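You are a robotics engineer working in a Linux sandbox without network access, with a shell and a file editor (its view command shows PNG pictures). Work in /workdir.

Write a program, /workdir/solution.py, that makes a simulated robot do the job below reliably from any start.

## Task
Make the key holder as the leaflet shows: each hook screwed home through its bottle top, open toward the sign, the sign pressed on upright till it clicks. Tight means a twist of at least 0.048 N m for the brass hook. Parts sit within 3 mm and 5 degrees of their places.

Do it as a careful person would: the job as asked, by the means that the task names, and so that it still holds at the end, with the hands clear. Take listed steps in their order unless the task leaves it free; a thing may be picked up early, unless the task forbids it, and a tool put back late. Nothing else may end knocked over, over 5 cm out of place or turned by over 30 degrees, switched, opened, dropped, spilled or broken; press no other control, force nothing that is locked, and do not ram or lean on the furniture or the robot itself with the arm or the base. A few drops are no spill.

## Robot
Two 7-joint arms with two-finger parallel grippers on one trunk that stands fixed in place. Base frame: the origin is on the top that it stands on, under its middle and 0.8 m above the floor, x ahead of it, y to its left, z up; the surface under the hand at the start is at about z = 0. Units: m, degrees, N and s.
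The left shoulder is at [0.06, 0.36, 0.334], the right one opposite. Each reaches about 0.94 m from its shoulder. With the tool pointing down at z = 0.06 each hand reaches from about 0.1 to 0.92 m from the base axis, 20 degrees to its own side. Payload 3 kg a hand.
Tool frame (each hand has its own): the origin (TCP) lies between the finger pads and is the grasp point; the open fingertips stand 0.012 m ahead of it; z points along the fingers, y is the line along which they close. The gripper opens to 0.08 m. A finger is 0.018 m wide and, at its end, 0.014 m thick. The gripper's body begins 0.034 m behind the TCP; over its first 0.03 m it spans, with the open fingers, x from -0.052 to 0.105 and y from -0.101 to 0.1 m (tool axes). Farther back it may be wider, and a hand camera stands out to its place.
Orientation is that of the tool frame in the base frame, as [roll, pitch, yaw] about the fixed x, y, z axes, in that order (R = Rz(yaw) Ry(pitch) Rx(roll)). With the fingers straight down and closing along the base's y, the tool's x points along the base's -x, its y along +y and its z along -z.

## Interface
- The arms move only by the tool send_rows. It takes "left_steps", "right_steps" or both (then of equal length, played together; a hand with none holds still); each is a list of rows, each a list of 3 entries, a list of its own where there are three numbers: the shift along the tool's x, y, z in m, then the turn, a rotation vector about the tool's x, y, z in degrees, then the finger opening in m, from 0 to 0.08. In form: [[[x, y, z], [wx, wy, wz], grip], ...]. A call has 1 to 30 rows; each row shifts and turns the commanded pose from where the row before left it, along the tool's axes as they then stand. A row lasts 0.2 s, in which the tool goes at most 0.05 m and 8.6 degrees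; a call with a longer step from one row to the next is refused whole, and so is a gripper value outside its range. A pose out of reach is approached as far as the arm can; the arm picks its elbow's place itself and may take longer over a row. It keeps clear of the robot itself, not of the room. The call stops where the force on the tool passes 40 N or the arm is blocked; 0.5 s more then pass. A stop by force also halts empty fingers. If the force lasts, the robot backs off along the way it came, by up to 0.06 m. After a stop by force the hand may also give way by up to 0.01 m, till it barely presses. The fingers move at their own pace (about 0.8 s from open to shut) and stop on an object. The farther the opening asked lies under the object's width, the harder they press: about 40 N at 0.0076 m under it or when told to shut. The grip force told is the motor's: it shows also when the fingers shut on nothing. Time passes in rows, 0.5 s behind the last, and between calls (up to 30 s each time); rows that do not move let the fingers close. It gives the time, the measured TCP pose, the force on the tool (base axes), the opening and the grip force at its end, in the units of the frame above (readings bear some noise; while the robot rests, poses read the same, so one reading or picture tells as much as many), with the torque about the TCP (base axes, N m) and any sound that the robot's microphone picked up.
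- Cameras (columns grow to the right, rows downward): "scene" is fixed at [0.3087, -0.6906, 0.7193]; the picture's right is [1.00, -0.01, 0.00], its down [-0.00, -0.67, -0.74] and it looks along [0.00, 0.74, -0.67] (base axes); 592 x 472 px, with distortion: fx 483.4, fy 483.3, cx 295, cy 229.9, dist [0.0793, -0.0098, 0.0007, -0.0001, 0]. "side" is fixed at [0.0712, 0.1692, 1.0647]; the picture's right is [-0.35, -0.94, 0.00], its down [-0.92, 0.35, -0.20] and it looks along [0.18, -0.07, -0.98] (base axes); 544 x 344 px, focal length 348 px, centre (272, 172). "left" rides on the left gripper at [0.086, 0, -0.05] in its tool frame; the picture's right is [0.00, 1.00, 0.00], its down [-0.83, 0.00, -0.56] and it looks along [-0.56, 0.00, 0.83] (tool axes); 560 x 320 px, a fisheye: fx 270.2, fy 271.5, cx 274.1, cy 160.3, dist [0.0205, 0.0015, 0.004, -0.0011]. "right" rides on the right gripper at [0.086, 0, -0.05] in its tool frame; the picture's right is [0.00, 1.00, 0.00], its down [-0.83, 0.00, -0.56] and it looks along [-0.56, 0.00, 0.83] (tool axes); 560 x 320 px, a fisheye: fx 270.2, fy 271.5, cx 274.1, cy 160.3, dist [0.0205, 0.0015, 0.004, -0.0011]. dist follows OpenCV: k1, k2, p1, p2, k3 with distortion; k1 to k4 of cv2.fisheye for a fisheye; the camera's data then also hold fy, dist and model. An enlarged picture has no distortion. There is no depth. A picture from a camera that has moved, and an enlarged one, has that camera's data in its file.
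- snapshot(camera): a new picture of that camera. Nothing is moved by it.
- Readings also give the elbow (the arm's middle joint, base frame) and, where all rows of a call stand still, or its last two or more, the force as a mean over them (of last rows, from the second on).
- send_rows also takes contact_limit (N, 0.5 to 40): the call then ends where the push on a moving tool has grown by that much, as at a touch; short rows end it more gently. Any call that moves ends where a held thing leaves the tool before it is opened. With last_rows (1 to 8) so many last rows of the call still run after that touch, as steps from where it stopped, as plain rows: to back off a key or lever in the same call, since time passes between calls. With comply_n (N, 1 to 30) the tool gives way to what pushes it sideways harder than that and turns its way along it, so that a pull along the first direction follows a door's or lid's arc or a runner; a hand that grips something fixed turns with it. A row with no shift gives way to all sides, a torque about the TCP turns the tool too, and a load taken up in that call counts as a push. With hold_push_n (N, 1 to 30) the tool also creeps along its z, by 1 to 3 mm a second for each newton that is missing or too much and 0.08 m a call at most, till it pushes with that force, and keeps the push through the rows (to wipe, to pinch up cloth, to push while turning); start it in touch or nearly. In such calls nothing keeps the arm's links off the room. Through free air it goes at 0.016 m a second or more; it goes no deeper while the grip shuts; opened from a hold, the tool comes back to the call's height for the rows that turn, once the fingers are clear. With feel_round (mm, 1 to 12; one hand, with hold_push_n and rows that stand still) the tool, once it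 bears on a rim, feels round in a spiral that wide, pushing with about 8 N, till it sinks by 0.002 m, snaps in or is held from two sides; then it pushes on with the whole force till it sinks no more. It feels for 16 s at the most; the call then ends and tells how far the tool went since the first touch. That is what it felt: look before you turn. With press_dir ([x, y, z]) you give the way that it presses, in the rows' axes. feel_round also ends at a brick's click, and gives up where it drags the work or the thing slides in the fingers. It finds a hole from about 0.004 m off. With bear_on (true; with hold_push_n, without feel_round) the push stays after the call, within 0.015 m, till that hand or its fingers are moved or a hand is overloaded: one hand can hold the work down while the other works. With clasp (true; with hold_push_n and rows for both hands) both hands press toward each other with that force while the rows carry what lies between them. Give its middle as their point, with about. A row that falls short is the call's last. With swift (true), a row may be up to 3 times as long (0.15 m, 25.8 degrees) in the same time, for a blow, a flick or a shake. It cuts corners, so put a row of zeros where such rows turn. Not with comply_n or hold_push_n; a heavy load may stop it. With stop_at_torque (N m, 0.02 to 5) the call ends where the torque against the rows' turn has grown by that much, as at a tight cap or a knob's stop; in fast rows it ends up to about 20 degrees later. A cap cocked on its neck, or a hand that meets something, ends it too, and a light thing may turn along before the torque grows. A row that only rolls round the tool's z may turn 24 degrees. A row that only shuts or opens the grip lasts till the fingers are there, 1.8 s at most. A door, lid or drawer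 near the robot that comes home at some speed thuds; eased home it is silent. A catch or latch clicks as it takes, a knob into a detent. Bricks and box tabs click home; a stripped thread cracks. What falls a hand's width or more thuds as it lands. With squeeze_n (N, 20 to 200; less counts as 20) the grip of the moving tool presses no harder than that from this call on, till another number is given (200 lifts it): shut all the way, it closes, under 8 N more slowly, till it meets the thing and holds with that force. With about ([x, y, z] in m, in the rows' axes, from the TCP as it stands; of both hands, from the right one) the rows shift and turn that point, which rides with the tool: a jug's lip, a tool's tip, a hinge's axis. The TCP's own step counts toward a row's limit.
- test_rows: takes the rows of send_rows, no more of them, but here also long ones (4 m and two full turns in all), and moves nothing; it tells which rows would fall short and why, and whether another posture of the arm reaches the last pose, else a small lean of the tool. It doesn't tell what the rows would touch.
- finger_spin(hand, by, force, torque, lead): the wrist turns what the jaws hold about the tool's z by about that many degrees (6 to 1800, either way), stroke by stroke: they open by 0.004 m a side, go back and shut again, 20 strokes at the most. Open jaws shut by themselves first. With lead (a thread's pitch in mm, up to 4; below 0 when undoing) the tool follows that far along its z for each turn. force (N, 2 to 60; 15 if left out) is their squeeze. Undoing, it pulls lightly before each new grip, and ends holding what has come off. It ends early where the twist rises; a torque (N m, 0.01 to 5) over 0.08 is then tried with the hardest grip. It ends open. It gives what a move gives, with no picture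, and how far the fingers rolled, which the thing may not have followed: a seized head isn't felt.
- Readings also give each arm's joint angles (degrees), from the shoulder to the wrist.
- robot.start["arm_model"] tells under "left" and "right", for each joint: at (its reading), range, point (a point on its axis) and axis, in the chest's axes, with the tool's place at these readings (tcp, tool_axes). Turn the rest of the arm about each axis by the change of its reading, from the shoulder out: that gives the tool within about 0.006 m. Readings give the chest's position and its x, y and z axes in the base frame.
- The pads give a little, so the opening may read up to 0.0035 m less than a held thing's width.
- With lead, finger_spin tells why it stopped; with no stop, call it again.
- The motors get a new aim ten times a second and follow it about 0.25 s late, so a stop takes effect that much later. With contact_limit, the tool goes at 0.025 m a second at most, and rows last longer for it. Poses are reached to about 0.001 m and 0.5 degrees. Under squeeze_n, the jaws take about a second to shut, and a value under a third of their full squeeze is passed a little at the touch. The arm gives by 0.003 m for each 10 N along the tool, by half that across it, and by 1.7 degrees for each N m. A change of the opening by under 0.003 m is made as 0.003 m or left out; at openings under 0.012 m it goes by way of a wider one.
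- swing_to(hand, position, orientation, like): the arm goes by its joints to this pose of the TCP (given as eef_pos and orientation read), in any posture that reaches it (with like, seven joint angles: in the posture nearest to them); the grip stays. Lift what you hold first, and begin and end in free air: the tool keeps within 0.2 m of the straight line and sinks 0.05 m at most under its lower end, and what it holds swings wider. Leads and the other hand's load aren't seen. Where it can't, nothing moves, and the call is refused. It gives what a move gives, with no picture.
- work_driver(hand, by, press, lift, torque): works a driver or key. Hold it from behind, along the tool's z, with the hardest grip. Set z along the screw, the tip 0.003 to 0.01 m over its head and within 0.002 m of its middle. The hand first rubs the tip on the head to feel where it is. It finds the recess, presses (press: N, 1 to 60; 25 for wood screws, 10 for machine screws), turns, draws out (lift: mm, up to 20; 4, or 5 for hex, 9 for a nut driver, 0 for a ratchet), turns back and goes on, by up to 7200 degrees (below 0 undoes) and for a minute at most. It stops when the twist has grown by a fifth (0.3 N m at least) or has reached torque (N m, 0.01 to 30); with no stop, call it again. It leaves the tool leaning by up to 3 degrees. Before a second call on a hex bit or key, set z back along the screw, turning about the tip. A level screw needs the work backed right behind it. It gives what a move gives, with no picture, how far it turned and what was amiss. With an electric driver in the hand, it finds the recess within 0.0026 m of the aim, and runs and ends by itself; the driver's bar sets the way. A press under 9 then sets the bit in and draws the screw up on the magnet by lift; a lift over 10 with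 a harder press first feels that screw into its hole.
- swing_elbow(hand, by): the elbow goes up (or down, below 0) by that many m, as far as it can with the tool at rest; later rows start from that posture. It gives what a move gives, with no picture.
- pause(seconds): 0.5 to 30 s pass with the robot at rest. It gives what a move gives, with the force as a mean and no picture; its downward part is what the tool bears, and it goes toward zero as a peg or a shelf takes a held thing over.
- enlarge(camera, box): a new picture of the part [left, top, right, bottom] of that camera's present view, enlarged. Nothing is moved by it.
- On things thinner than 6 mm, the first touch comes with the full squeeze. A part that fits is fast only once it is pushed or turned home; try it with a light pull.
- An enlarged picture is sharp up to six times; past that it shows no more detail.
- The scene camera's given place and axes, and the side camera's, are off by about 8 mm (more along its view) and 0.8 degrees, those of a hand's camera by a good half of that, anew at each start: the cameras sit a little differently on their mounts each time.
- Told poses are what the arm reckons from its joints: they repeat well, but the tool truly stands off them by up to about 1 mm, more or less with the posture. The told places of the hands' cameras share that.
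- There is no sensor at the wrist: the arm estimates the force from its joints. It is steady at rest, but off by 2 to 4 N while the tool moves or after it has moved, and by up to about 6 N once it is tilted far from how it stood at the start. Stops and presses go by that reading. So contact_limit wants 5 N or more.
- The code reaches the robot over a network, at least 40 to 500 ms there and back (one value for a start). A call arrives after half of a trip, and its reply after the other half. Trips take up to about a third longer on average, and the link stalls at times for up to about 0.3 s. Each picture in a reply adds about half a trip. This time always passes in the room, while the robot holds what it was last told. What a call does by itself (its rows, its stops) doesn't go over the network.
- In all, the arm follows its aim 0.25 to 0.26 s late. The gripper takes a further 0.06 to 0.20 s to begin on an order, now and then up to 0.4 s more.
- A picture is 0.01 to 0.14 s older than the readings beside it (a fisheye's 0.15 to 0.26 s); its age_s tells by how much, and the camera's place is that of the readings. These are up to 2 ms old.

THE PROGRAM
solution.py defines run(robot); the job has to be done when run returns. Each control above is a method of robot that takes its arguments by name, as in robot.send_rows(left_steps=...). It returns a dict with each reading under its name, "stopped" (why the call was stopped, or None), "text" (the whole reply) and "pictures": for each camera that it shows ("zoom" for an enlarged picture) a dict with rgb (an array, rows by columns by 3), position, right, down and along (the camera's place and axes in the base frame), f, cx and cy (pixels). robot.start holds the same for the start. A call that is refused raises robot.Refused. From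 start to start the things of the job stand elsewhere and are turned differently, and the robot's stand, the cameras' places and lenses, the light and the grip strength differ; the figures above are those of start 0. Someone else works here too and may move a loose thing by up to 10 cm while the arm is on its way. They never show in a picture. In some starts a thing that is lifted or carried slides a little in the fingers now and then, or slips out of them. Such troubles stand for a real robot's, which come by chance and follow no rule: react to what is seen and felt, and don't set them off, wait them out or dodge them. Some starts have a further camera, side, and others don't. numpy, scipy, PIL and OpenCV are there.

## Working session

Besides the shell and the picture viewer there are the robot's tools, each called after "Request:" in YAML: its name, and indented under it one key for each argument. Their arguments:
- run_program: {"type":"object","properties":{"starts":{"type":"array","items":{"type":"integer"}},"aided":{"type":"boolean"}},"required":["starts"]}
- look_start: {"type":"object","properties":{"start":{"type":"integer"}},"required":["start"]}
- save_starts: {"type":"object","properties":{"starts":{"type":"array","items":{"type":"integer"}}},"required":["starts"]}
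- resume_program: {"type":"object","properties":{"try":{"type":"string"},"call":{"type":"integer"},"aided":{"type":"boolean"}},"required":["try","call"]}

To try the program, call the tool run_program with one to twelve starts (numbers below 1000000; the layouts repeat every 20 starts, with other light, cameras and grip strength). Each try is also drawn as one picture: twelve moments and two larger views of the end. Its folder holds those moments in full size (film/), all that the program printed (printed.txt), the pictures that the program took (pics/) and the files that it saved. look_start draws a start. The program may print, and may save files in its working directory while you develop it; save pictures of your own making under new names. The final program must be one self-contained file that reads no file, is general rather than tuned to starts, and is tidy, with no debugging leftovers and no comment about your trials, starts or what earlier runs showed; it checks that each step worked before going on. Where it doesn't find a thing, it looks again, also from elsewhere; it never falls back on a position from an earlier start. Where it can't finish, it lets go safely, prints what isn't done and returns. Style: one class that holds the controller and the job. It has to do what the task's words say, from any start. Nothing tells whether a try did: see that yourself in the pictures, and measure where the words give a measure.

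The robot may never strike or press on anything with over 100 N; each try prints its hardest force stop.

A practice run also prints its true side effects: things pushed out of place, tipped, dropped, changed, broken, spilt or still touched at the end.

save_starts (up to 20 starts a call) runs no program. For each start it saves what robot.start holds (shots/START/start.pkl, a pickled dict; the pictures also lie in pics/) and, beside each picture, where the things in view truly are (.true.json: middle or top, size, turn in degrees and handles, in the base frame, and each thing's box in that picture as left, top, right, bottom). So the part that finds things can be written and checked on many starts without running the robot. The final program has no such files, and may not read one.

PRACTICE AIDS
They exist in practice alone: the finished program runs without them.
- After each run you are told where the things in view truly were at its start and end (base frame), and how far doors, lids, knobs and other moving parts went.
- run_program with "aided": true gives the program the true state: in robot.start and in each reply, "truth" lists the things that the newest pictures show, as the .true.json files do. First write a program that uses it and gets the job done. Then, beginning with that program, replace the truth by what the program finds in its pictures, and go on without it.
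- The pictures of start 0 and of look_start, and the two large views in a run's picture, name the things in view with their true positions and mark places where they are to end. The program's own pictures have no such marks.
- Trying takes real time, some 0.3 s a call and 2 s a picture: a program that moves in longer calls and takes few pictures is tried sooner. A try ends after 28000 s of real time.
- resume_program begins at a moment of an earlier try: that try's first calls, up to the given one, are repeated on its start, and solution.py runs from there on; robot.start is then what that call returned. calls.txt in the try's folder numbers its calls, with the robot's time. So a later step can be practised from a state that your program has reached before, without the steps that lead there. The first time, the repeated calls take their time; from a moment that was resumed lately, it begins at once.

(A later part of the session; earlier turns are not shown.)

```bash
cd /workdir && cat src/c_camera.py
```

```text
    # ---- Cameras ----

    @staticmethod
    def told_camera(picture):
        pose = np.eye(4)
        pose[:3, :3] = Rotation.from_matrix(np.c_[picture['right'], picture['down'], picture['along']]).as_matrix()
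        pose[:3, 3] = picture['position']
        return pose

    def project(self, picture, points):
        x, y, z = np.moveaxis(self.carry(np.linalg.inv(picture['eye']), points), -1, 0)
        if picture.get('model') == 'fisheye':
            aside = np.maximum(np.hypot(x, y), 1e-9)
            angle = np.arctan2(aside, z)
            scale = angle * (1 + sum(k * angle ** (2 * n + 2) for n, k in enumerate(picture['dist']))) / aside
        else:
            scale = 1 / np.maximum(z, 1e-3)
        return np.stack([picture['cx'] + picture['f'] * scale * x,
                         picture['cy'] + picture.get('fy', picture['f']) * scale * y], -1)

    @staticmethod
    def sight(picture, pixel):
        """The direction in which a pixel of an enlarged picture looks."""
        ray = picture['eye'][:3, :3] @ (pixel[0] - picture['cx'], pixel[1] - picture['cy'], picture['f'])
        return ray / np.linalg.norm(ray)

    @staticmethod
    def pixels_per_metre(picture, point):
        return picture['f'] / np.linalg.norm(point - picture['eye'][:3, 3])

    @staticmethod
    def sample(image, pixels):
        pixels = np.asarray(pixels, np.float32)
        return cv2.remap(image, pixels[..., 0], pixels[..., 1], cv2.INTER_LINEAR)

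    def photo(self, points=None):
        """A picture of the working hand's camera: all its view, or the part round some points, enlarged."""
        hand = self.hand
        if points is None:
            reply = self.robot.snapshot(camera=hand)
            picture = reply['pictures'][hand]
        else:
            eye = self.measured(hand) @ self.mount[hand] @ self.mount_error[hand]
            pixels = self.project({**self.lens[hand], 'eye': eye}, points)
            limit = np.array(self.lens[hand]['rgb'].shape[1::-1]) - 1
            side = np.clip(np.ptp(pixels, axis=0).max(), 70, limit.min())
            corner = np.clip((pixels.min(0) + pixels.max(0) - side) / 2, 0, limit - side)
            reply = self.robot.enlarge(camera=hand, box=[int(edge) for edge in (*corner, *(corner + side))])
            picture = reply['pictures']['zoom']
        self.reading.update(reply)
        return {**picture, 'eye': self.told_camera(picture) @ self.mount_error[hand], 'tool': self.measured(hand)}

    def viewpoint(self, hand, target, distance, heading, lean):
        """The pose of the tool from which its camera looks straight at a target."""
        tool = self.downward((0, 0, 0), heading, lean)
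        tool[:3, 3] = target - self.carry(tool @ self.mount[hand], (0, 0, distance))
        return tool

    def plan_view(self, picture, frame, size, step):
        """What a picture shows of a frame's xy plane, true to scale, and the place of each of its cells."""
        xs, ys = (np.arange(-round(side / 2 / step), round(side / 2 / step) + 1) * step for side in size)
        places = self.carry(frame, np.stack([*np.meshgrid(xs, ys), np.zeros((len(ys), len(xs)))], -1))
        shrink = self.pixels_per_metre(picture, frame[:3, 3]) * step
        image = cv2.GaussianBlur(picture['rgb'], (0, 0), shrink / 2) if shrink > 1.5 else picture['rgb']
        return self.sample(image, self.project(picture, places)), places

    def likeness(self, rgb, tint, leniency=0.0):
        """From 0 to 1, how well each pixel has a colour."""
        hue, leeway, least = tint
        hsv = cv2.cvtColor(rgb.astype(np.float32) / 255, cv2.COLOR_RGB2HSV)
        leeway = leeway * (1 + leniency) * (0.6 + 0.8 * hsv[..., 1])
        return (np.clip(1.5 - np.abs(self.wrapped(hsv[..., 0] - hue)) / leeway, 0, 1)
                * np.clip((hsv[..., 1] - least * (1 - leniency / 2)) / 0.15 + 0.5, 0, 1)
                * np.clip(hsv[..., 2] / 0.05 - 1, 0, 1)).astype(np.float32)

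    @staticmethod
    def contrast(picture):
        """The picture in colours in which shading counts less than a change of hue."""
        lab = cv2.cvtColor(picture['rgb'].astype(np.float32) / 255, cv2.COLOR_RGB2Lab)
        return lab * np.float32((0.6, 1, 1))

    def find_hole(self, picture, point, radius, leeway, tint):
        """The pixel of a hole with the tint all round it, within leeway of where a point shows. Else None."""
        scale = self.pixels_per_metre(picture, point)
        zoom = 4 / (radius * scale)
        half = int(leeway * scale * zoom) + 10
        steps = np.arange(-half, half + 1) / zoom
        pixels = self.project(picture, point) + np.stack(np.meshgrid(steps, steps), -1)
        image = cv2.GaussianBlur(picture['rgb'], (0, 0), 0.5 / zoom) if zoom < 0.7 else picture['rgb']
        patch = self.sample(image, pixels).astype(np.float32)
        smooth = cv2.GaussianBlur(patch, (0, 0), 1.5)
        around = np.array([np.roll(smooth, np.round(shift[1::-1]).astype(int), (0, 1))
                           for shift in self.ring(8.5, count=12)])
        brighter = np.maximum(np.linalg.norm(around, axis=3), np.linalg.norm(smooth, axis=2))
        score = np.min(np.linalg.norm(around - smooth, axis=3) / (brighter + 1), 0)
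        score *= np.mean([self.likeness(shifted, tint, 1.0) for shifted in around], 0)
        row, column = np.add(np.unravel_index(score[9:-9, 9:-9].argmax(), score[9:-9, 9:-9].shape), 9)
        if score[row, column] < 0.15:
            return None
        near, rim = np.s_[row - 7:row + 8, column - 7:column + 8], np.median(around[:, row, column], 0)
        inward = smooth[row, column] - rim
        weights = np.clip(2 * (patch[near] - rim) @ inward / (inward @ inward + 1e-6) - 0.4, 1e-6, 1)[..., None]
        return (pixels[near] * weights).sum((0, 1)) / weights.sum()

    # ---- Fitting outlines to pictures ----

    @staticmethod
    def closed(corners):
        return np.stack([corners, np.roll(corners, -1, 0)], 1)

    @staticmethod
    def dotted(pieces):
        """Points along the straight pieces of an outline, with its direction at each."""
        lengths = np.linalg.norm(pieces[:, 1] - pieces[:, 0], axis=1)
        counts = np.ceil(lengths / (2 * MM)).astype(int)
        shares = np.concatenate([(np.arange(count) + 0.5) / count for count in counts])[:, None]
        first, last = np.repeat(pieces, counts, 0).transpose(1, 0, 2)
        return first + (last - first) * shares, (last - first) / np.repeat(lengths, counts)[:, None]

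    def silhouette(self, picture, pose, profile, count=48):
        """The outline, in its own frame, of a turned part with a profile of (radius, height)."""
        points = np.vstack([self.ring(radius, height, count) for radius, height in profile])
        pixels = self.project(picture, self.carry(pose, points)).astype(np.float32)
        return self.closed(points[cv2.convexHull(pixels, returnPoints=False)[:, 0]])

    def in_view(self, picture, points):
        """Which points lie inside the picture and clear of the fingers in it."""
        pixels = self.project(picture, points)
        size = picture['rgb'].shape[1::-1]
        covered = np.zeros(size[::-1], np.uint8)
        half = self.width() / 2 - MM
        for side in (1, -1):
            for solid in ((-0.0095, 0.0095, half, half + 0.017, -0.008, FINGERTIP + MM),
                          (-0.011, 0.011, half + 0.002, half + 0.028, -0.034, -0.006)):
                corners = self.project(picture, self.carry(picture['tool'], self.filled(solid, 1) * (1, side, 1)))
                cv2.fillConvexPoly(covered, cv2.convexHull(corners.astype(np.int32)), 1)
        inside = np.clip(pixels, 3, np.subtract(size, 4))
        return np.all(inside == pixels, -1) & (covered[inside[..., 1].astype(int), inside[..., 0].astype(int)] == 0)

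    def edges(self, picture, image, points, tangents, reach):
        """Across the outline at each point, the strongest edge within reach: its pixel, normal and strength."""
        pixels = self.project(picture, points)
        along = self.project(picture, points + 0.1 * MM * tangents) - pixels
        along /= np.linalg.norm(along, axis=1, keepdims=True) + 1e-9
        normals = along[:, ::-1] * (1, -1)
        offsets = np.arange(-np.ceil(2 * reach) - 2, np.ceil(2 * reach) + 3) / 2
        across = pixels[:, None] + offsets[:, None] * normals[:, None]
        profiles = np.mean([self.sample(image, across + slide * along[:, None]) for slide in (-1.5, 0, 1.5)], 0)
        slopes = np.linalg.norm(profiles[:, 2:] - profiles[:, :-2], axis=2)
        best = (slopes * (1 - 0.4 * (offsets[1:-1] / offsets[-1]) ** 2))[:, 1:-1].argmax(1) + 1
        before, peak, after = (slopes[np.arange(len(best)), best + shift] for shift in (-1, 0, 1))
        between = np.clip((after - before) / (2 * np.maximum(2 * peak - before - after, 1e-6)), -1, 1)
        return pixels + (offsets[best + 1] + between / 2)[:, None] * normals, normals, peak

    def fit(self, picture, guess, outline, slack, reaches, start=None):
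        """The pose at which a part's outline lies on the picture's edges, and the share of it that does.

        Slack tells how far the pose may be off the guess: in mm along its axes and in degrees about them.
        """
        image = cv2.GaussianBlur(self.contrast(picture), (0, 0), 0.8)
        step = self.between(guess, guess if start is None else start)
        change, slack = np.r_[step[:3, 3] / MM, self.turn_of(step)], np.array(slack, float)
        scale = self.pixels_per_metre(picture, guess[:3, 3]) * MM
        noise = max(0.12 * scale, 0.35)

        def placed(change):
            return guess @ self.pose(change[:3] * MM, change[3:])

        for reach in reaches:
            points, tangents = self.dotted(outline(placed(change)))
            seen = self.in_view(picture, self.carry(placed(change), points))
            if seen.sum() < 0.3 * len(seen):
                return guess, 0.0
            points, tangents = points[seen], tangents[seen] @ placed(change)[:3, :3].T
            found, normals, strength = self.edges(picture, image, self.carry(placed(change), points), tangents,
                                                  reach * scale)
            trust = np.clip(strength / np.median(strength), 0, 1) * 20 / len(points)

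            def misses(change):
                return np.sum((self.project(picture, self.carry(placed(change), points)) - found) * normals, 1) / noise

            for _ in range(3):
                miss = misses(change)
                slopes = np.array([(misses(change + nudge) - miss) / 0.01 for nudge in 0.01 * np.eye(6)])
                weighted = slopes * trust / (1 + (miss / max(1.5, reach * scale / noise / 3)) ** 2)
                change = change - np.linalg.solve(weighted @ slopes.T + np.diag(slack ** -2),
                                                  weighted @ miss + change / slack ** 2)
        return placed(change), np.mean((np.abs(misses(change)) < 2) & (strength > 0.7))

    def best_of(self, picture, poses, points, tangents, walls):
        """Of many poses, the one that puts most of an outline on edges; a point counts where its wall shows."""
        scale = self.pixels_per_metre(picture, poses[0, :3, 3]) * MM
        image = cv2.GaussianBlur(self.contrast(picture), (0, 0), 0.45 * scale)
        axes = poses[:, :3, :3].transpose(0, 2, 1)
        places = points @ axes + poses[:, None, :3, 3]
        pixels = self.project(picture, places)
        along = self.project(picture, places + MM * tangents @ axes) - pixels
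        along /= np.linalg.norm(along, axis=2, keepdims=True) + 1e-9
        down, right = (self.sample(slope, pixels) * scale for slope in np.gradient(image, axis=(0, 1)))
        strength = np.linalg.norm(right * along[..., 1:] - down * along[..., :1], axis=2)
        shown = np.sum((walls @ axes) * (picture['eye'][:3, 3] - places), 2) > 0
        return poses[np.argmax(np.sum(shown * strength / (strength + 6), 1) / (shown.sum(1) + 4))]

    def top_outline(self, picture, pose, sunk):
        """The outline of a top and its hole; of one that may be sunk in a seat, without its foot."""
        outer = self.silhouette(picture, pose, TOP_PROFILE)
        if sunk:
            outer = outer[outer[..., 2].min(1) > TOP_HEIGHT / 2]
        return np.vstack([outer, self.closed(self.ring(TOP_HOLE, TOP_HEIGHT, 16))])

    def fit_top(self, picture, colour, guess, leeway, tilts, slack, sunk=False):
        """The pose of a top in an enlarged picture: first by its hole, then by its outline. None if it isn't there."""
        face = self.carry(guess, (0, 0, TOP_HEIGHT))
        hole = self.find_hole(picture, face, TOP_HOLE, leeway, TOPS[colour])
        if hole is None:
            return None
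        eye, ray = picture['eye'][:3, 3], self.sight(picture, hole)
        faces = eye + np.outer(np.linalg.norm(face - eye) + np.linspace(-leeway, leeway, 9), ray)
        turns = self.filled((-tilts, tilts, -tilts, tilts, 0, 0), 6)
        turns = np.array([guess @ self.pose(turn=turn) for turn in turns if np.linalg.norm(turn) <= tilts + 4])
        poses = np.repeat(turns, len(faces), 0)
        poses[:, :3, 3] = np.tile(faces, (len(turns), 1)) - TOP_HEIGHT * poses[:, :3, 2]
        circle = self.ring(1.0, count=32)
        rims = np.vstack([self.ring(*TOP_PROFILE[2], 32), self.ring(*TOP_PROFILE[0], 32)])
        start = self.best_of(picture, poses, rims, np.tile(np.cross(UP, circle), (2, 1)),
                             np.vstack([np.tile(UP, (32, 1)), circle * (not sunk)]))
        pose, share = self.fit(picture, guess, lambda pose: self.top_outline(picture, pose, sunk), slack,
                               (1.3, 0.9, 0.6, 0.45), start)
        return pose if share > 0.6 else None

    def fit_seat(self, picture, colour):
        """The frame of a seat's floor from an enlarged picture, or None if it doesn't show."""
        guess = self.seat(colour)
        hole = self.find_hole(picture, guess[:3, 3], PILOT_RADIUS, 0.005, TEAL)
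        if hole is None:
            return None
        eye, ray = picture['eye'][:3, 3], self.sight(picture, hole)
        guess[:3, 3] = eye + ray * (guess[2, 3] - eye[2]) / ray[2]
        outline = np.vstack([self.closed(self.ring(PILOT_RADIUS, 0.0, 24)),
                             self.closed(self.ring(SEAT_RADIUS, PLAQUE[5] - SEAT_FLOOR))])
        return self.fit(picture, guess, lambda pose: outline, (1, 1, 0.5, 0.05, 0.05, 0.01), (0.5, 0.35, 0.3))[0]

    def fit_pegs(self, picture):
        """The frame in which the sign lies on the plaque, from the two pegs in a picture. None if one doesn't show."""
        guess, places = self.sign_place(), []
        for side in (1, -1):
            foot = guess @ self.pose((side * PEG_Y, 0, 0))
            view, cells = self.plan_view(picture, self.raised(foot, 0.004), (0.026, 0.026), 0.25 * MM)
            lab = self.contrast({'rgb': view})
            brown = cv2.filter2D(lab[..., 1] - np.median(lab[..., 1]), -1, self.disc(17))[26:-26, 26:-26]
            if brown.max() < 8:
                return None
            start = foot.copy()
            start[:2, 3] = cells[26:-26, 26:-26].reshape(-1, 3)[brown.argmax(), :2]
            pose, share = self.fit(picture, start, lambda pose: self.silhouette(picture, pose, PEG_PROFILE),
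                                   (2, 2, 0.05, 0.05, 0.05, 0.01), (1.2, 0.8, 0.5))
            if share < 0.5:
                return None
            places.append(pose[:3, 3])
        eye, along = picture['eye'][:3, 3], places[0] - places[1]
        stretch = 2 * PEG_Y / np.linalg.norm(along)
        if abs(stretch - 1) > 0.03:
            return None
        return self.pose(eye + (np.mean(places, 0) - eye) * stretch, np.degrees(np.arctan2(along[1], along[0])) * UP)

    @staticmethod
    def disc(radius):
        rows, columns = np.ogrid[-radius:radius + 1, -radius:radius + 1]
        inside = (np.hypot(rows, columns) <= radius).astype(np.float32)
        return inside / inside.sum()

    def drawing(self, outlines, heading, half, step):
        """Filled outlines, turned by a heading, on a square of cells about their origin."""
        canvas = np.zeros((8 * half + 4,) * 2, np.uint8)
        turned = self.pose(turn=heading * UP)[:2, :2]
        for outline in outlines:
            cv2.fillPoly(canvas, [np.round(outline @ turned.T * 4 / step + 4 * half + 1.5).astype(np.int32)], 255)
        return cv2.resize(canvas, (2 * half + 1,) * 2, interpolation=cv2.INTER_AREA).astype(np.float32) / 255

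    def sign_outline(self):
        face = self.filled(SIGN[:4] + (SIGN[5],) * 2, 1)[[0, 1, 3, 2]]
        return np.vstack([self.closed(face)] + [self.closed(np.c_[letter, np.full(len(letter), SIGN[5])])
                                                for letter in LETTERS])

    def fit_sign(self, picture, guesses, slack):
        """The pose of the sign: first by its word, near one of the guesses, then by all its edges. Else None."""
        step, best = 0.5 * MM, (0.55, None, None)
        for guess in guesses:
            view, cells = self.plan_view(picture, guess @ self.pose((0, 0, SIGN[5])), (0.08, 0.08), step)
            for heading in np.add.outer((0, 180), np.arange(-12, 13, 4)).ravel():
                word = self.drawing(LETTERS, heading, 50, step)[22:-22]
                match = cv2.matchTemplate(-view[..., 1].astype(np.float32), word, cv2.TM_CCOEFF_NORMED)
                row, column = np.unravel_index(match.argmax(), match.shape)
                if match.max() > best[0]:
                    start = guess @ self.pose(turn=heading * UP)
                    start[:3, 3] = cells[row + 28, column + 50] - SIGN[5] * guess[:3, 2]
                    best = (match.max(), start, heading)
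        if best[1] is None:
            return None
        outline = self.sign_outline()
        pose, share = self.fit(picture, best[1], lambda pose: outline, slack, (1.5, 1.2, 1.0, 0.8, 0.6))
        return pose if share > 0.6 else None

    def hook_outline(self, picture, pose):
        """The edges of a hook, in its own frame, that the wire itself doesn't hide from the camera."""
        eye = self.carry(np.linalg.inv(pose), picture['eye'][:3, 3])
        wire = np.vstack([np.linspace(first, last, int(np.linalg.norm(last - first) / (2 * MM)) + 1, endpoint=False)
                          for first, last in zip(WIRE, WIRE[1:])] + [WIRE[-1:]])
        pieces = self.closed(wire)[:-1]
        aside = np.cross(pieces[:, 1] - pieces[:, 0], pieces[:, 0] - eye)[:, None]
        aside *= WIRE_RADIUS / (np.linalg.norm(aside, axis=2, keepdims=True) + 1e-12)
        thread = self.silhouette(picture, pose, THREAD_PROFILE, 8)
        pieces = np.vstack([pieces + aside, pieces - aside, self.silhouette(picture, pose, COLLAR_PROFILE, 24),
                            thread[thread[..., 2].min(1) < THREAD_PROFILE[0][1]]])
        rays = pieces.mean(1) - eye
        lengths = np.linalg.norm(rays, axis=1, keepdims=True)
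        along = rays / lengths @ (wire - eye).T
        hidden = (along < lengths - 3 * MM) & (np.sum((wire - eye) ** 2, 1) - along ** 2 < (0.8 * WIRE_RADIUS) ** 2)
        return pieces[~hidden.any(1)]

    def fit_hook(self, picture, guess, moves, slack, sunk=False):
        """The pose of a hook: first the best of some moves from the guess, then by all its edges. Else None."""
        def outline(pose):
            pieces = self.hook_outline(picture, pose)
            return pieces[pieces[..., 2].min(1) > THREAD_PROFILE[0][1] + MM] if sunk else pieces

        points, tangents = self.dotted(outline(guess))
        toward = self.carry(np.linalg.inv(guess), picture['eye'][:3, 3]) - points
        poses = np.array([guess @ self.pose(move[:3] * MM, move[3:]) for move in moves])
        start = self.best_of(picture, poses, points, tangents, toward)
        pose, share = self.fit(picture, guess, outline, slack, (1.0, 0.8, 0.6, 0.45), start)
        return pose if share > 0.45 else None

    def brass_lines(self, picture, point):
        """From 0 to 1, how much each pixel round a point looks like brass wire of a hook whose place isn't known."""
        scale = self.pixels_per_metre(picture, point) * MM
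        behind = cv2.medianBlur(picture['rgb'], 2 * int(6 * scale) + 1)
        thin = self.contrast(picture) - self.contrast({'rgb': behind})
        lines = np.tanh(np.maximum(thin[..., 2] - 2, np.linalg.norm(thin, axis=2) * self.likeness(picture['rgb'], BRASS)) / 12)
        for name, pose in self.parts.items():
            if name.endswith('hook'):
                wire = self.project(picture, self.carry(pose, WIRE)).astype(np.int32)
                cv2.polylines(lines, [wire], False, 0.0, int(7 * scale))
        return lines, scale

    def trace_hook(self, pictures, poses, spread):
        """Breeds poses of a hook toward the one whose wire lies on brass in all pictures. None if none does.

        Spread tells how far the poses may be off: in mm, and half as many more degrees.
        """
        wire = self.dotted(self.closed(np.vstack([WIRE, HOOK_TIP]))[:-1])[0][::2]
        middle, chance = wire.mean(0), np.random.default_rng(0)
        views = [(picture, *self.brass_lines(picture, poses[:, :3, 3].mean(0))) for picture in pictures]
        for stride in np.geomspace(spread, 0.25, 22):
            points = wire @ poses[:, :3, :3].transpose(0, 2, 1) + poses[:, None, :3, 3]
            found = [self.sample(cv2.GaussianBlur(lines, (0, 0), (0.9 + 0.35 * stride) * scale),
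                                 self.project(picture, points)) for picture, lines, scale in views]
            facing = np.max([np.abs(poses[:, :3, 1] @ picture['eye'][:3, 2]) for picture in pictures], 0)
            scores = np.mean(np.sqrt(np.maximum(found, 0)), (0, 2)) * facing ** (0.03 + 0.05 * stride)
            best = poses[np.argsort(-scores)[:int(12 + 25 * stride)]]
            moves = np.tile(np.eye(4), (3000, 1, 1))
            sizes = stride * chance.uniform(0.2, 1, (3000, 1))
            moves[:, :3, :3] = Rotation.from_rotvec(3 * sizes * chance.normal(size=(3000, 3)), degrees=True).as_matrix()
            moves[:, :3, 3] = middle - moves[:, :3, :3] @ middle + sizes * MM * chance.normal(size=(3000, 3))
            poses = np.vstack([best, best[chance.integers(len(best), size=3000)] @ moves])
        return poses[0], scores.max()

    def lying_hooks(self, picture):
        """Poses of a flat hook, turned every way, for each place on the bench at which a picture shows brass."""
        frame = self.plaque @ self.pose((0, 0, 0.025))
        lines, scale = self.brass_lines(picture, frame[:3, 3])
        lines = cv2.GaussianBlur(lines, (0, 0), 1.5 * scale)
        view, cells = self.plan_view({**picture, 'rgb': lines}, frame, (0.56, 0.9), 2 * MM)
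        view[~self.in_view(picture, cells) | (view < cv2.dilate(view, np.ones((3, 3))))] = 0
        places = cells.reshape(-1, 3)[np.argsort(-view.ravel())[:400]]
        turns = np.array([self.pose(turn=heading * UP) @ self.pose(turn=(side, 0, 0))
                          for heading in range(0, 360, 10) for side in (90, -90)])
        poses = np.tile(turns, (len(places), 1, 1))
        poses[:, :3, 3] = np.repeat(places, len(turns), 0) - poses[:, :3, :3] @ WIRE[-4]
        return poses
```

```bash
cd /workdir && cat src/d_find.py src/g_run.py
```

```text
    # ---- Finding the work ----

    def seat(self, colour):
        return self.plaque @ self.pose((SEAT_X, (2 - list(TOPS).index(colour)) * SEAT_PITCH, SEAT_FLOOR))

    def sign_place(self):
        return self.plaque @ self.pose((SIGN_X, 0, PLAQUE[5]), -90 * UP)

    def place_of(self, name):
        return self.seat(name) if name in TOPS else self.sign_place()

    def loose(self):
        return [name for name in (*TOPS, 'sign') if name not in self.done]

    @staticmethod
    def title(name):
        return name + ' top' if name in TOPS else name

    def spot_plaque(self, picture):
        """The frame of the plaque, if a picture shows all of it."""
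        step = 2 * MM
        view, cells = self.plan_view(picture, self.pose((0.4, 0, PLAQUE[5])), (0.7, 1.4), step)
        teal = cv2.morphologyEx((self.likeness(view, TEAL) > 0.5).astype(np.uint8), cv2.MORPH_OPEN, np.ones((5, 5)))
        for blob in cv2.findContours(teal, cv2.RETR_EXTERNAL, cv2.CHAIN_APPROX_SIMPLE)[0]:
            (column, row), sides, angle = cv2.minAreaRect(blob)
            if np.allclose(np.sort(sides) * step, (2 * PLAQUE[1], 2 * PLAQUE[3]), atol=0.02):
                heading = (angle + 90 * (sides[0] > sides[1]) + 90) % 180 - 90
                return self.pose(cells[0, 0] * (1, 1, 0) + (column * step, row * step, 0), heading * UP)
        return None

    def overview(self, hand, point):
        """A picture straight down from high over a point of the table."""
        self.use(hand)
        self.travel(self.viewpoint(hand, np.r_[point, 0.0], 0.42, 180, 34), 0.08)
        return self.photo()

    def survey(self):
        """Finds the plaque, trues up both hand cameras on it and notes where the parts lie."""
        for hand in SIDE:
            self.hand = hand
            self.move(self.raised(self.aim[hand], max(0.0, PARK_HEIGHT - self.aim[hand][2, 3])))
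            self.park()
        for point in ((0.33, 0.12), (0.33, -0.05), (0.33, 0.3), (0.45, 0.0)):
            picture = self.overview('left', point)
            self.plaque = self.spot_plaque(picture)
            if self.plaque is not None:
                break
        else:
            raise RuntimeError('the plaque is nowhere in sight')
        self.parts = {colour + ' hook': self.rack_place(colour) for colour in TOPS}
        self.calibrate(picture)
        self.calibrate(self.overview('right', self.carry(self.plaque, (0.03, -0.15, 0))[:2]))
        self.parts.update({colour + ' hook': self.rack_place(colour) for colour in TOPS})
        return True

    def calibrate(self, overview):
        """Finds how the hand's camera truly sits from views of the pilot holes, then reads its overview."""
        hand, side, pictures = self.hand, SIDE[self.hand], []
        for along, heading, lean in ((-0.03, 180, 30), (-0.07, 180, 0), (-0.03, 180 - 80 * side, 0),
                                     (-0.01, 180 - 160 * side, 0)):
            target = self.carry(self.plaque, (SEAT_X, along * side, SEAT_FLOOR))
            self.travel(self.viewpoint(hand, target, 0.23, self.heading_of(self.plaque) + heading, lean))
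            pictures.append(self.photo())
        holes = np.array([self.between(self.plaque, self.seat(colour))[:3, 3] for colour in TOPS])
        plaque, change = self.plaque, np.zeros(10)

        def trued(change):
            error = self.pose(change[:3] * MM, change[3:6])
            return ([{**picture, 'eye': self.told_camera(picture) @ error} for picture in pictures], error,
                    plaque @ self.pose(change[6:9] * MM, change[9] * UP))

        def misses(change):
            views, _, frame = trued(change)
            return np.concatenate([self.project(views[view], self.carry(frame, hole)) - pixel
                                   for view, hole, pixel in seen] + [0.2 * change / (5, 5, 5, 1, 1, 1, 9, 9, 0.7, 3)])

        for leeway in (0.013, 0.004):
            views, _, frame = trued(change)
            seen = [(view, hole, self.find_hole(views[view], point, PILOT_RADIUS, leeway, TEAL))
                    for view in range(len(views)) for hole, point in zip(holes, self.carry(frame, holes))
                    if self.in_view(views[view], point)]
            seen = [sighting for sighting in seen if sighting[2] is not None]
            change = least_squares(misses, change, loss='soft_l1', f_scale=0.4).x
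        if len(seen) < 9 or np.median(np.abs(misses(change))) > 0.5:
            raise RuntimeError("the plaque's seats don't show")
        _, self.mount_error[hand], self.plaque = trued(change)
        self.notice({**overview, 'eye': self.told_camera(overview) @ self.mount_error[hand]}, self.loose())

    def resting(self, name, point, heading=0.0):
        """The pose in which a part whose middle is over a point most likely lies."""
        x, y, _ = self.carry(np.linalg.inv(self.plaque), point)
        over = np.array([x - np.clip(x, *BOARD[:2]), y - np.clip(y, *BOARD[2:4]), 0.0])
        beyond = np.linalg.norm(over)
        if 0 < beyond < 0.013 and name in TOPS:
            middle = self.pose((x, y, 0.012), 30 * np.cross(UP, over / beyond))
            return self.plaque @ middle @ self.pose((0, 0, -TOP_HEIGHT / 2))
        on_plaque = abs(x) < PLAQUE[1] and abs(y) < PLAQUE[3]
        height = PLAQUE[5] if on_plaque else BOARD[5] if beyond < 0.005 else 0.0
        return self.plaque @ self.pose((x, y, height), (heading - self.heading_of(self.plaque)) * UP)

    def spot_top(self, view, cells, colour, step):
        """How well a plan view shows a round patch of a top's colour that stands out all round, and at which cell."""
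        patch = cv2.filter2D(view.astype(np.float32), -1, self.disc(round(0.012 / step)))
        tinted = cv2.filter2D(self.likeness(view, TOPS[colour]), -1, self.disc(round(0.013 / step)))
        inside, smooth = self.contrast({'rgb': patch}), cv2.GaussianBlur(self.contrast({'rgb': view}), (0, 0), 1)
        steps = [np.linalg.norm(np.roll(smooth, np.round(shift[:2]).astype(int), (0, 1)) - inside, axis=2)
                 for shift in self.ring(0.025 / step, count=16)]
        score = tinted * self.likeness(patch, TOPS[colour]) * np.tanh(np.sort(steps, 0)[1:5].mean(0) / 25)
        return score.max(), cells.reshape(-1, 3)[score.argmax()], 0.0

    def spot_sign(self, view, cells, step):
        """How well a plan view shows a white bar with a dark word between its ends, at which cell and heading."""
        lab, side = self.contrast({'rgb': view}), max(view.shape) + 40
        brightest = np.percentile(lab[..., 0], 99)
        best = (0.0, None, 0.0)
        for heading in range(0, 180, 6):
            turn = cv2.getRotationMatrix2D((view.shape[1] / 2, view.shape[0] / 2), heading, 1)
            turn[:, 2] += (side - np.array(view.shape[1::-1])) / 2
            turned = cv2.warpAffine(lab, turn, (side, side))

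            def patch(x, y, length, width):
                mean = cv2.blur(turned, (round(length / step), round(width / step)))
                return np.roll(mean, (-round(y / step), -round(x / step)), (0, 1))

            ends = np.array([patch(x, 0, 0.03, 0.018) for x in (-0.04, 0.04)])
            around = np.array([patch(0, y, 0.1, 0.01) for y in (-0.03, 0.03)]
                              + [patch(x, 0, 0.01, 0.022) for x in (-0.075, 0.075)])
            light, word = ends[..., 0].min(0), patch(0, 0, 0.038, 0.018)[..., 0]
            score = (np.clip(2.5 * light / brightest - 1, 0, 1)
                     * np.clip(2 - np.hypot(ends[..., 1], ends[..., 2]).max(0) / 12, 0, 1)
                     * np.tanh(np.linalg.norm(around - ends.mean(0), axis=3).min(0) / 10)
                     * np.tanh((light - word) / 8) * np.clip(5 * word / (light + 1) - 1.7, 0, 1))
            if score.max() > best[0]:
                row, column = np.unravel_index(score.argmax(), score.shape)
                shift = np.r_[cv2.invertAffineTransform(turn) @ (column, row, 1) * step, 0]
                best = (score.max(), cells[0, 0] + self.plaque[:3, :3] @ shift, heading + self.heading_of(self.plaque))
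        return best

    def notice(self, picture, names):
        """Notes where a wide picture shows some parts. Returns the names of those that it shows."""
        step, height, shown = 2 * MM, 0.018, []
        view, cells = self.plan_view(picture, self.plaque @ self.pose((0.025, 0, height)), (0.48, 0.94), step)
        eye = picture['eye'][:3, 3]
        view[(np.linalg.norm(cells - eye, axis=2) > 2.4 * eye[2]) | ~self.in_view(picture, cells)] = 0
        for name in names:
            score, point, heading = (self.spot_top(view, cells, name, step) if name in TOPS
                                     else self.spot_sign(view, cells, step))
            if score < 0.42:
                continue
            face = self.resting(name, point)[2, 3] + (0.008 if name in TOPS else SIGN[5])
            pose = self.resting(name, eye + (point - eye) * (eye[2] - face) / (eye[2] - point[2]), heading)
            known = self.parts.get(name)
            doubt = 0.01 + 0.006 * np.linalg.norm((point - eye)[:2]) / eye[2]
            if known is None or (np.linalg.norm((pose - known)[:2, 3]) > doubt and self.in_view(picture, known[:3, 3])):
                self.parts[name] = pose
            if np.linalg.norm((pose - self.parts[name])[:2, 3]) <= doubt:
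                shown.append(name)
        return shown

    def search(self, name):
        """Looks for a part from several places, until it shows; after a vain look it begins at another one."""
        self.parts.pop(name, None)
        side = SIDE[self.hand or 'left']
        places = np.array([(0.03, 0.1), (0.03, 0.3), (0.12, 0.0), (0.03, -0.1), (0.03, -0.3), (-0.03, 0.0)])
        for x, y in np.roll(places, -len(self.vain_views), 0):
            hand = 'left' if (y or 1) * side > 0 else 'right'
            picture = self.overview(hand, self.carry(self.plaque, (x, y * side, 0))[:2])
            if name in self.notice(picture, self.loose()):
                return
        raise RuntimeError(f'the {self.title(name)} is nowhere in sight')

    def near_seat(self, colour, pose):
        return np.linalg.norm((pose - self.seat(colour))[:2, 3]) < 0.012

    def measure(self, name):
        """Looks closely at a part from where the hand is. Tells whether its pose is now known well."""
        before = self.parts[name]
        wide = self.photo()
        self.notice(wide, [other for other in self.loose() if other in TOPS])
        guess = self.parts[name]
        if np.linalg.norm((guess - before)[:2, 3]) > 0.025:
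            return False
        if name in TOPS:
            picture = self.photo(self.carry(guess, self.ring(0.03, TOP_HEIGHT / 2, 8)))
            pose = self.fit_top(picture, name, guess, 0.012, 42, (20, 20, 5, 30, 30, 0.01), self.near_seat(name, guess))
        else:
            pose = self.fit_sign(wide, [guess], (5, 5, 3, 15, 5, 5))
        if pose is not None:
            self.parts[name] = pose
        return pose is not None

    # ---- The job ----

    @staticmethod
    def note(trouble):
        print(f'A step went wrong: {trouble}')

    def free_hand(self):
        """Sets down what the hand still holds after a step went wrong."""
        if self.held and self.held[0].endswith('hook'):
            self.rack_hook()
        elif self.held:
            self.put_down()

    def attempt(self, step, *arguments):
        """One go at a step, with a free hand. Tells whether it worked."""
        try:
            self.free_hand()
            return step(*arguments)
        except (RuntimeError, self.robot.Refused) as trouble:
            self.note(trouble)
            return False

    def run(self):
        """Does the leaflet's steps in their order, going back to one that has come undone."""
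        steps = {**dict.fromkeys(TOPS, self.seat_top), 'sign': self.mount_sign,
                 **{colour + ' hook': self.fix_hook for colour in TOPS}}
        goes = dict.fromkeys(steps, GOES)
        if any(self.attempt(self.survey) for _ in range(3)):
            while len(self.done) < len(steps):
                name = next(name for name in steps if name not in self.done)
                if not goes[name]:
                    break
                goes[name] -= 1
                if self.attempt(steps[name], name):
                    self.done.add(name)
                    self.refusals = []
        clear = any(self.attempt(self.park) for _ in range(3))
        undone = [f'the {self.title(name)} is not in place' for name in steps if name not in self.done]
        undone += [] if clear else ['the hands are not clear']
        print('Not done: ' + '; '.join(undone) + '.' if undone else 'The key holder is made.')


def run(robot):
    KeyHolder(robot).run()
```

```bash
cd /workdir && cat src/e_job.py
```

```text
    # ---- Picking up and putting down ----

    def top_holds(self, pose, leans, fine):
        """The ways to hold a top: the tool's pose, the cost, and its lean to the top if it can be seated held so."""
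        axis, middle, holds = pose[:3, 2], self.carry(pose, TOP_HEIGHT / 2 * UP), []
        for lean, heading in self.combinations(leans, range(0, 360, 5 if fine else 15)):
            ahead, aside = self.pose(turn=heading * UP)[:3, :2].T
            for roll in {0, int(np.clip(-np.degrees(np.arctan2(axis @ aside, axis[2])), -9, 9) / 3) * 3}:
                tool = self.pose(turn=roll * ahead) @ self.downward((0, 0, 0), heading, lean)
                x, y, z = axis @ tool[:3, :3]
                skew, slant = abs(np.degrees(np.arcsin(y))), np.degrees(np.arctan2(x, -z))
                steep = max(0.0, abs(slant) / 45 - 1)
                height = TOP_GRIP - TOP_HEIGHT / 2 - 0.002 * steep - 0.0045 * np.clip((skew - 5) / 10, 0, 1)
                tool[:3, 3] = middle + height * tool[:3, :3] @ (x, 0, z) / np.hypot(x, z)
                holds.append((self.backed(tool, 0.008 * steep), max(slant, -2 * slant) / 45 + skew / 12,
                              round(slant / 5) * 5 if skew < 5 and -4 < slant < 34 else None))
        return holds

    def sign_holds(self, pose, leans, fine):
        """The ways to hold the sign: the tool's pose, the cost, and which end it holds if it can be mounted held so."""
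        rolls = (0, 8, -8, 16, -16) if self.tilt_of(pose) > 8 else (0,)
        ends = [(SEAT_PITCH / 2, 180), (-SEAT_PITCH / 2, 0), (0, 0), (0, 180)]
        return [(pose @ self.downward((along, 0, SIGN_GRIP + rise + abs(lean) * 0.04 * MM), heading, lean)
                 @ self.pose(turn=(roll, 0, 0)), max(lean, -2 * lean) / 45 + abs(roll) / 16 + rise / 0.004,
                 (heading, rise) if abs(along) == SEAT_PITCH / 2 and lean == roll == 0 else None)
                for along, heading in ends + (self.combinations((-0.048, -0.02, 0.02, 0.048), (0, 180)).tolist() if fine else [])
                for lean, roll, rise in self.combinations(leans, rolls, (0, 0.002, 0.004))]

    def approaches(self, tool, points, obstacles, upright=False):
        """For each hand that can come to a pose: the cost, the hand and the poses of its last stretch."""
        poses = [self.raised(tool, rise) if upright else self.backed(tool, rise) for rise in (0.055, 0.025, 0.0)]
        strains = {hand: max(self.strain(hand, pose) for pose in poses) for hand in SIDE}
        if min(strains.values()) == np.inf:
            return []
        room = min(self.room(pose, points, obstacles) for pose in poses)
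        if room < 1.2 * MM:
            return []
        cost = max(0.0, 1 - room / 0.005) * 2 + self.tilt_of(tool) / 60
        return [(cost + strain, hand, poses) for hand, strain in strains.items() if strain < np.inf]

    def settings(self, name, in_hand, place):
        """The ways to bring a part, held so, to a place; a top may lie there turned any way."""
        obstacles, points = self.obstacles(but=name), self.body(GAP)
        tool = self.pose(-place[:3, 3]) @ place @ np.linalg.inv(in_hand)
        return [way for heading in (range(0, 360, 15) if name in TOPS else (0,))
                for way in self.approaches(self.pose(place[:3, 3], heading * UP) @ tool, points, obstacles, True)]

    def grasps(self, name, pose, leans=LEANS, fine=False):
        """The ways to pick up a part: cost, hand, poses, and whether it can go straight to its place from there."""
        obstacles, points = self.obstacles(but=name), self.body(GAP)
        place, onward, ways = self.raised(self.place_of(name), 0.003 * (name in TOPS)), {None: []}, []
        for tool, awkward, kind in (self.top_holds if name in TOPS else self.sign_holds)(pose, leans, fine):
            if any(np.linalg.norm((tool - other)[:2, 3]) < 0.012 and abs(tool[:3, 1] @ other[:3, 1]) > 0.95
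                   for other in self.blocked_grasps):
                continue
            for cost, hand, poses in self.approaches(tool, points, obstacles):
                if kind not in onward:
                    onward[kind] = self.settings(name, self.between(tool, pose), place)
                rest = min([way[0] for way in onward[kind] if way[1] == hand] + [2.5])
                ways.append((cost + awkward + rest + self.effort(hand, poses[0]), hand, poses, rest < 2.5))
        return ways

    def effort(self, hand, tool):
        turn = abs(self.wrist(hand, tool)[1] - self.wrist(hand, self.aim[hand])[1])
        return turn / 900 + 0.3 * (not self.close(self.aim[hand], tool, 0.015, 20))

    def faces_camera(self, name):
        pose = self.parts[name]
        toward = (self.aim[self.hand] @ self.mount[self.hand] - pose)[:3, 3]
        return toward @ pose[:3, 2] > 0.5 * np.linalg.norm(toward)

    def come_to(self, name):
        """Brings a hand over a part and looks till it is sure of it. Returns the grasp; None if it is in its place."""
        exact = False
        for detours in range(8):
            if name not in self.parts:
                self.search(name)
            way = self.first_in_reach(self.grasps(name, self.parts[name]))
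            if way is None and exact:
                way = self.first_in_reach(self.grasps(name, self.parts[name], FINE_LEANS, fine=True))
            if way is None:
                exact = self.slide_free(name) if exact else self.measure_from_above(name)
            elif exact and self.close(self.aim[self.hand], way[2][0], 0.015, 20):
                return way
            elif exact and detours > 3:
                self.travel(way[2][0], 0.06)
                return way
            else:
                self.travel(way[2][0], 0.06)
                if self.faces_camera(name):
                    exact = self.measure(name)
                if not exact:
                    exact = self.measure_from_above(name)
            if exact and self.in_place(name):
                return None
        raise RuntimeError(f"the {self.title(name)} doesn't show clearly")

    def pick_up(self, name, above, near, grasp):
        self.opening[self.hand] = GAP
        self.move(above, 0.02)
        self.settle_at(near)
        if self.feel_to(grasp, 0.004, enough=0.0015) > 0.003:
            self.blocked_grasps.append(grasp)
            self.move(above, 0.02)
            raise RuntimeError(f'the fingers met something at the {self.title(name)}')
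        self.set_opening(0.0, squeeze_n=25 if name in TOPS else 40)
        if not 0.026 < self.width() < 0.034:
            self.set_opening(GAP)
            self.move(above, 0.02)
            raise RuntimeError(f'the fingers missed the {self.title(name)}')
        self.held = (name, self.between(self.measured(self.hand), self.parts[name]), self.width())
        self.move(self.raised(near, 0.004), 0.015)

    def slide_free(self, name):
        """Slides a part that the fingers can't get round to a place where they can. Tells if it was then measured."""
        start, obstacles, shut = self.parts[name], self.obstacles(but=name), self.body(0.0)
        solid = self.shape(name)[0][0]
        part = self.ring(TOP_RADIUS, 0.006, 16) if name in TOPS else self.filled(solid[:4] + (0.006, 0.006), 0.01)
        face, ways = self.carry(start, solid[5] * UP) + FINGERTIP * UP, []
        for shift in np.vstack([self.ring(length, count=24) for length in (0.015, 0.03, 0.05, 0.07)]):
            end = self.resting(name, start[:3, 3] + shift, self.heading_of(start))
            x, y, z = self.between(self.plaque, end)[:3, 3]
            if not (BOARD[0] + 0.006 < x < BOARD[1] - 0.006 and abs(y) < BOARD[3] - 0.02 and z < start[2, 3] + 0.004):
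                continue
            if min(self.room(self.pose(-shift * share) @ end, part, obstacles) for share in (0, 0.25, 0.5, 0.75)) < MM:
                continue
            onward = min([way[0] for way in self.grasps(name, end, (0,))] + [np.inf])
            for heading in range(0, 360, 15) if onward < np.inf else ():
                tool = self.downward(face, heading)
                slid = self.pose(shift) @ tool
                ways += [(cost + onward + 20 * np.linalg.norm(shift) + self.strain(hand, slid), hand, poses + [slid], end)
                         for cost, hand, poses in self.approaches(tool, shut, obstacles)
                         if self.room(slid, shut, obstacles) > 0.003]
        way = self.first_in_reach(ways)
        if way is None:
            raise RuntimeError(f'no hand can get at the {self.title(name)}')
        above, _, touch, slid = way[2]
        self.travel(above, 0.0)
        self.settle_at(self.raised(touch, 0.009))
        self.feel_to(self.raised(touch, -0.003), 0.0015, enough=0.004)
        self.move(self.pose((slid - touch)[:3, 3]) @ self.aim[self.hand], 0.004, hold_push_n=6)
        self.aim[self.hand] = self.measured(self.hand)
        self.move(self.raised(slid, 0.055), 0.02)
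        self.parts[name] = way[3]
        return self.measure_from_above(name)

    def measure_from_above(self, name):
        """Looks closely at a part with the camera well over it, each time from a side not tried lately.

        Tells whether it shows; if it doesn't, and wasn't seen elsewhere, its place is forgotten.
        """
        before = self.parts[name]
        obstacles, points = self.obstacles(), self.body(0.08)
        views = [(hand, self.viewpoint(hand, before[:3, 3], 0.17, heading, lean), lean)
                 for hand in SIDE for heading in range(0, 360, 30) for lean in (0, 17, 34, 55)]
        way = self.first_in_reach([(self.strain(hand, tool) + abs(lean - 30) / 40 + self.effort(hand, tool)
                                    + sum(self.close(tool, other, 0.1, 45) for other in self.vain_views), hand, [tool])
                                   for hand, tool, lean in views if self.room(tool, points, obstacles) > 0.016])
        if way is not None:
            self.travel(way[2][0], 0.08)
            if self.measure(name):
                return True
            self.vain_views.append(way[2][0])
        if np.linalg.norm((self.parts[name] - before)[:2, 3]) < 0.008:
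            del self.parts[name]
        return False

    def in_place(self, name):
        pose, place = self.parts[name], self.place_of(name)
        off = self.between(place, pose)
        if name in TOPS:
            return np.linalg.norm(off[:2, 3]) < 0.006 and abs(off[2, 3]) < 0.003 and self.tilt_of(pose) < 3.5
        return np.linalg.norm(off[:2, 3]) < 0.005 and abs(off[2, 3]) < 0.003 and np.linalg.norm(self.turn_of(off)) < 3

    def let_go(self, pose):
        """Opens the fingers round a part that now rests in a pose, and draws the hand back."""
        name, self.held = self.held[0], None
        self.parts[name] = pose
        self.set_opening(GAP)
        self.move(self.backed(self.aim[self.hand], 0.055), 0.03, rest=2)

    def spare_places(self, name):
        """Free places where a part can be put down to be taken anew."""
        if name in TOPS:
            places = [self.pose((0.028, y, PLAQUE[5])) for y in (-0.15, -0.1, 0.1, 0.15)]
            places += [self.pose((x, y, BOARD[5])) for x in (-0.05, 0.05) for y in (-0.25, 0.25)]
        else:
            places = [self.pose((x, y, BOARD[5]), heading * UP) for x in (-0.02, 0.06) for y in (-0.275, 0.275)
                      for heading in range(0, 360, 30)]
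        points = self.filled(self.shape(name)[0][0], 0.012)
        obstacles = self.obstacles(but=name)
        return [self.plaque @ place for place in places
                if self.room(self.raised(self.plaque @ place, 0.007), points, obstacles) > 0.006]

    def put_down(self):
        """Sets the held part down where a hand can take it well and bring it to its place."""
        name, in_hand, _ = self.held
        now = self.aim[self.hand] @ in_hand
        bottom = self.filled(self.shape(name)[0][0][:4] + (0, 0), 1)
        ways = []
        for place in self.spare_places(name):
            onward = None
            for share in (0, 0.5, 1) if self.tilt_of(now) > 8 else (0,):
                askew = self.pose(turn=share * self.swing(now[:3, 2]) @ now[:3, :3])
                askew = self.raised(askew, -self.carry(askew, bottom * (0.8 if name in TOPS else 1))[:, 2].min())
                level = place if name not in TOPS else self.pose(place[:3, 3])
                for cost, hand, poses in self.settings(name, in_hand, level @ askew):
                    if hand == self.hand:
                        if onward is None:
                            onward = min([way[0] for way in self.grasps(name, place, (0,))] + [9.0])
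                        ways.append((cost + onward + share + np.linalg.norm((place - now)[:3, 3])
                                     + self.effort(hand, poses[0]), hand, poses, place))
        way = self.first_in_reach(ways)
        if way is None:
            raise RuntimeError(f'there is no room to put the {self.title(name)} down')
        _, near, rest = way[2]
        self.travel(near)
        self.feel_to(self.raised(rest, -0.004), 0.003, enough=0.006)
        self.let_go(way[3])

    def bring(self, place, height):
        """Carries the held part to a height over a place. Tells whether the hand can get there."""
        name, in_hand, _ = self.held
        way = self.first_in_reach([(cost + self.effort(hand, poses[0]), hand, poses) for cost, hand, poses
                                   in self.settings(name, in_hand, place) if hand == self.hand])
        if way is not None:
            self.travel(self.raised(way[2][-1], height))
        return way is not None

    # ---- The tops ----

    def seat_top(self, colour):
        """One go at putting a top into its seat. Tells whether it is seen to sit there."""
        way = self.come_to(colour)
        if way is None:
            return True
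        self.pick_up(colour, *way[2])
        if not (way[3] and self.bring(self.raised(self.seat(colour), 0.003), 0.035) and self.lower_top(colour)):
            self.put_down()
            return False
        return self.measure(colour) and self.in_place(colour)

    def lower_top(self, colour):
        """Looks at the held top over its seat and sets it in. Tells whether both showed well enough for that."""
        guess = self.aim[self.hand] @ self.held[1]
        around = self.ring(0.022, 0.006, 8)
        picture = self.photo(np.vstack([self.carry(guess, around), self.carry(self.seat(colour), around)]))
        top = self.fit_top(picture, colour, guess, 0.008, 24, (4, 4, 3, 10, 10, 0.01))
        seat = self.fit_seat(picture, colour)
        if top is None or seat is None:
            return False
        level = self.pose(turn=-self.swing(top[:3, 2])) @ top
        level[:3, 3] = seat[:3, 3]
        goal = level @ self.between(top, picture['tool'])
        self.held = (colour, self.between(picture['tool'], top), self.held[2])
        if self.strain(self.hand, goal) == np.inf or self.room(
                self.raised(goal, 0.004), self.body(GAP), self.obstacles()) < 0.002:
            return False
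        self.settle_at(self.raised(goal, 0.009))
        self.feel_to(self.raised(goal, -0.001), 0.0012, enough=0.0035)
        self.let_go(seat)
        return True

    # ---- The sign ----

    def mount_sign(self, name):
        """One go at putting the sign on its pegs and pressing it home. Tells whether it clicked."""
        way = self.come_to(name)
        if way is not None:
            self.pick_up(name, *way[2])
            if not (way[3] and self.lower_sign()):
                self.put_down()
                return False
            if not (self.measure(name) and self.in_place(name)):
                return False
        return self.press_sign()

    def lower_sign(self):
        """Looks at the held sign and the pegs beside it, and sets it on them. Tells whether that could be done."""
        place, self.clicked = self.sign_place(), False
        way = self.first_in_reach([way for way in self.settings('sign', self.held[1], place) if way[1] == self.hand])
        if way is None:
            return False
        self.travel(self.pose(self.plaque[:3, :3] @ (-0.045, 0, 0.05)) @ way[2][-1])
        picture = self.photo()
        guess = picture['tool'] @ self.held[1]
        sign = self.fit_sign(picture, [guess], (5, 2, 3, 2, 10, 2))
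        pegs = self.fit_pegs(self.photo(self.carry(place, self.filled((-0.052, 0.052, -0.01, 0.01, 0, 0.008), 1))))
        if sign is None or pegs is None:
            return False
        self.held = ('sign', self.between(picture['tool'], sign), self.held[2])
        goal = pegs @ np.linalg.inv(self.held[1])
        if self.strain(self.hand, goal) == np.inf or self.room(goal, self.body(GAP), self.obstacles()) < 0.002:
            return False
        self.move(self.raised(goal, 0.04), 0.02)
        self.settle_at(self.raised(goal, 0.013))
        self.feel_to(self.raised(goal, -0.001), 0.0012, enough=0.0035)
        self.let_go(pegs)
        return True

    def press_sign(self):
        """Presses on the sign's middle with the shut fingers. Tells whether it clicked or lay home under full force."""
        face = self.carry(self.sign_place(), (0, 0, SIGN[5] + FINGERTIP))
        obstacles, points = self.obstacles(but='sign'), self.body(0.0)
        way = self.first_in_reach([way for heading in (0, 180) for way in self.approaches(
            self.downward(face, self.heading_of(self.plaque) + heading), points, obstacles)])
        if way is None:
            return False
        above, _, touch = way[2]
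        self.travel(above)
        self.set_opening(0.0, squeeze_n=40)
        self.settle_at(self.raised(touch, 0.011))
        self.feel_to(self.raised(touch, -0.003), 0.002, enough=0.006)
        for _ in range(18):
            full_force = self.reading[self.hand + '_wrist_force'][2] > 34
            if self.clicked or full_force:
                break
            self.move(self.raised(self.aim[self.hand], -MM), rest=1, contact_limit=40)
        home = full_force and (self.measured(self.hand) - touch)[2, 3] < MM
        self.move(above, 0.02, rest=1)
        return self.clicked or home
```

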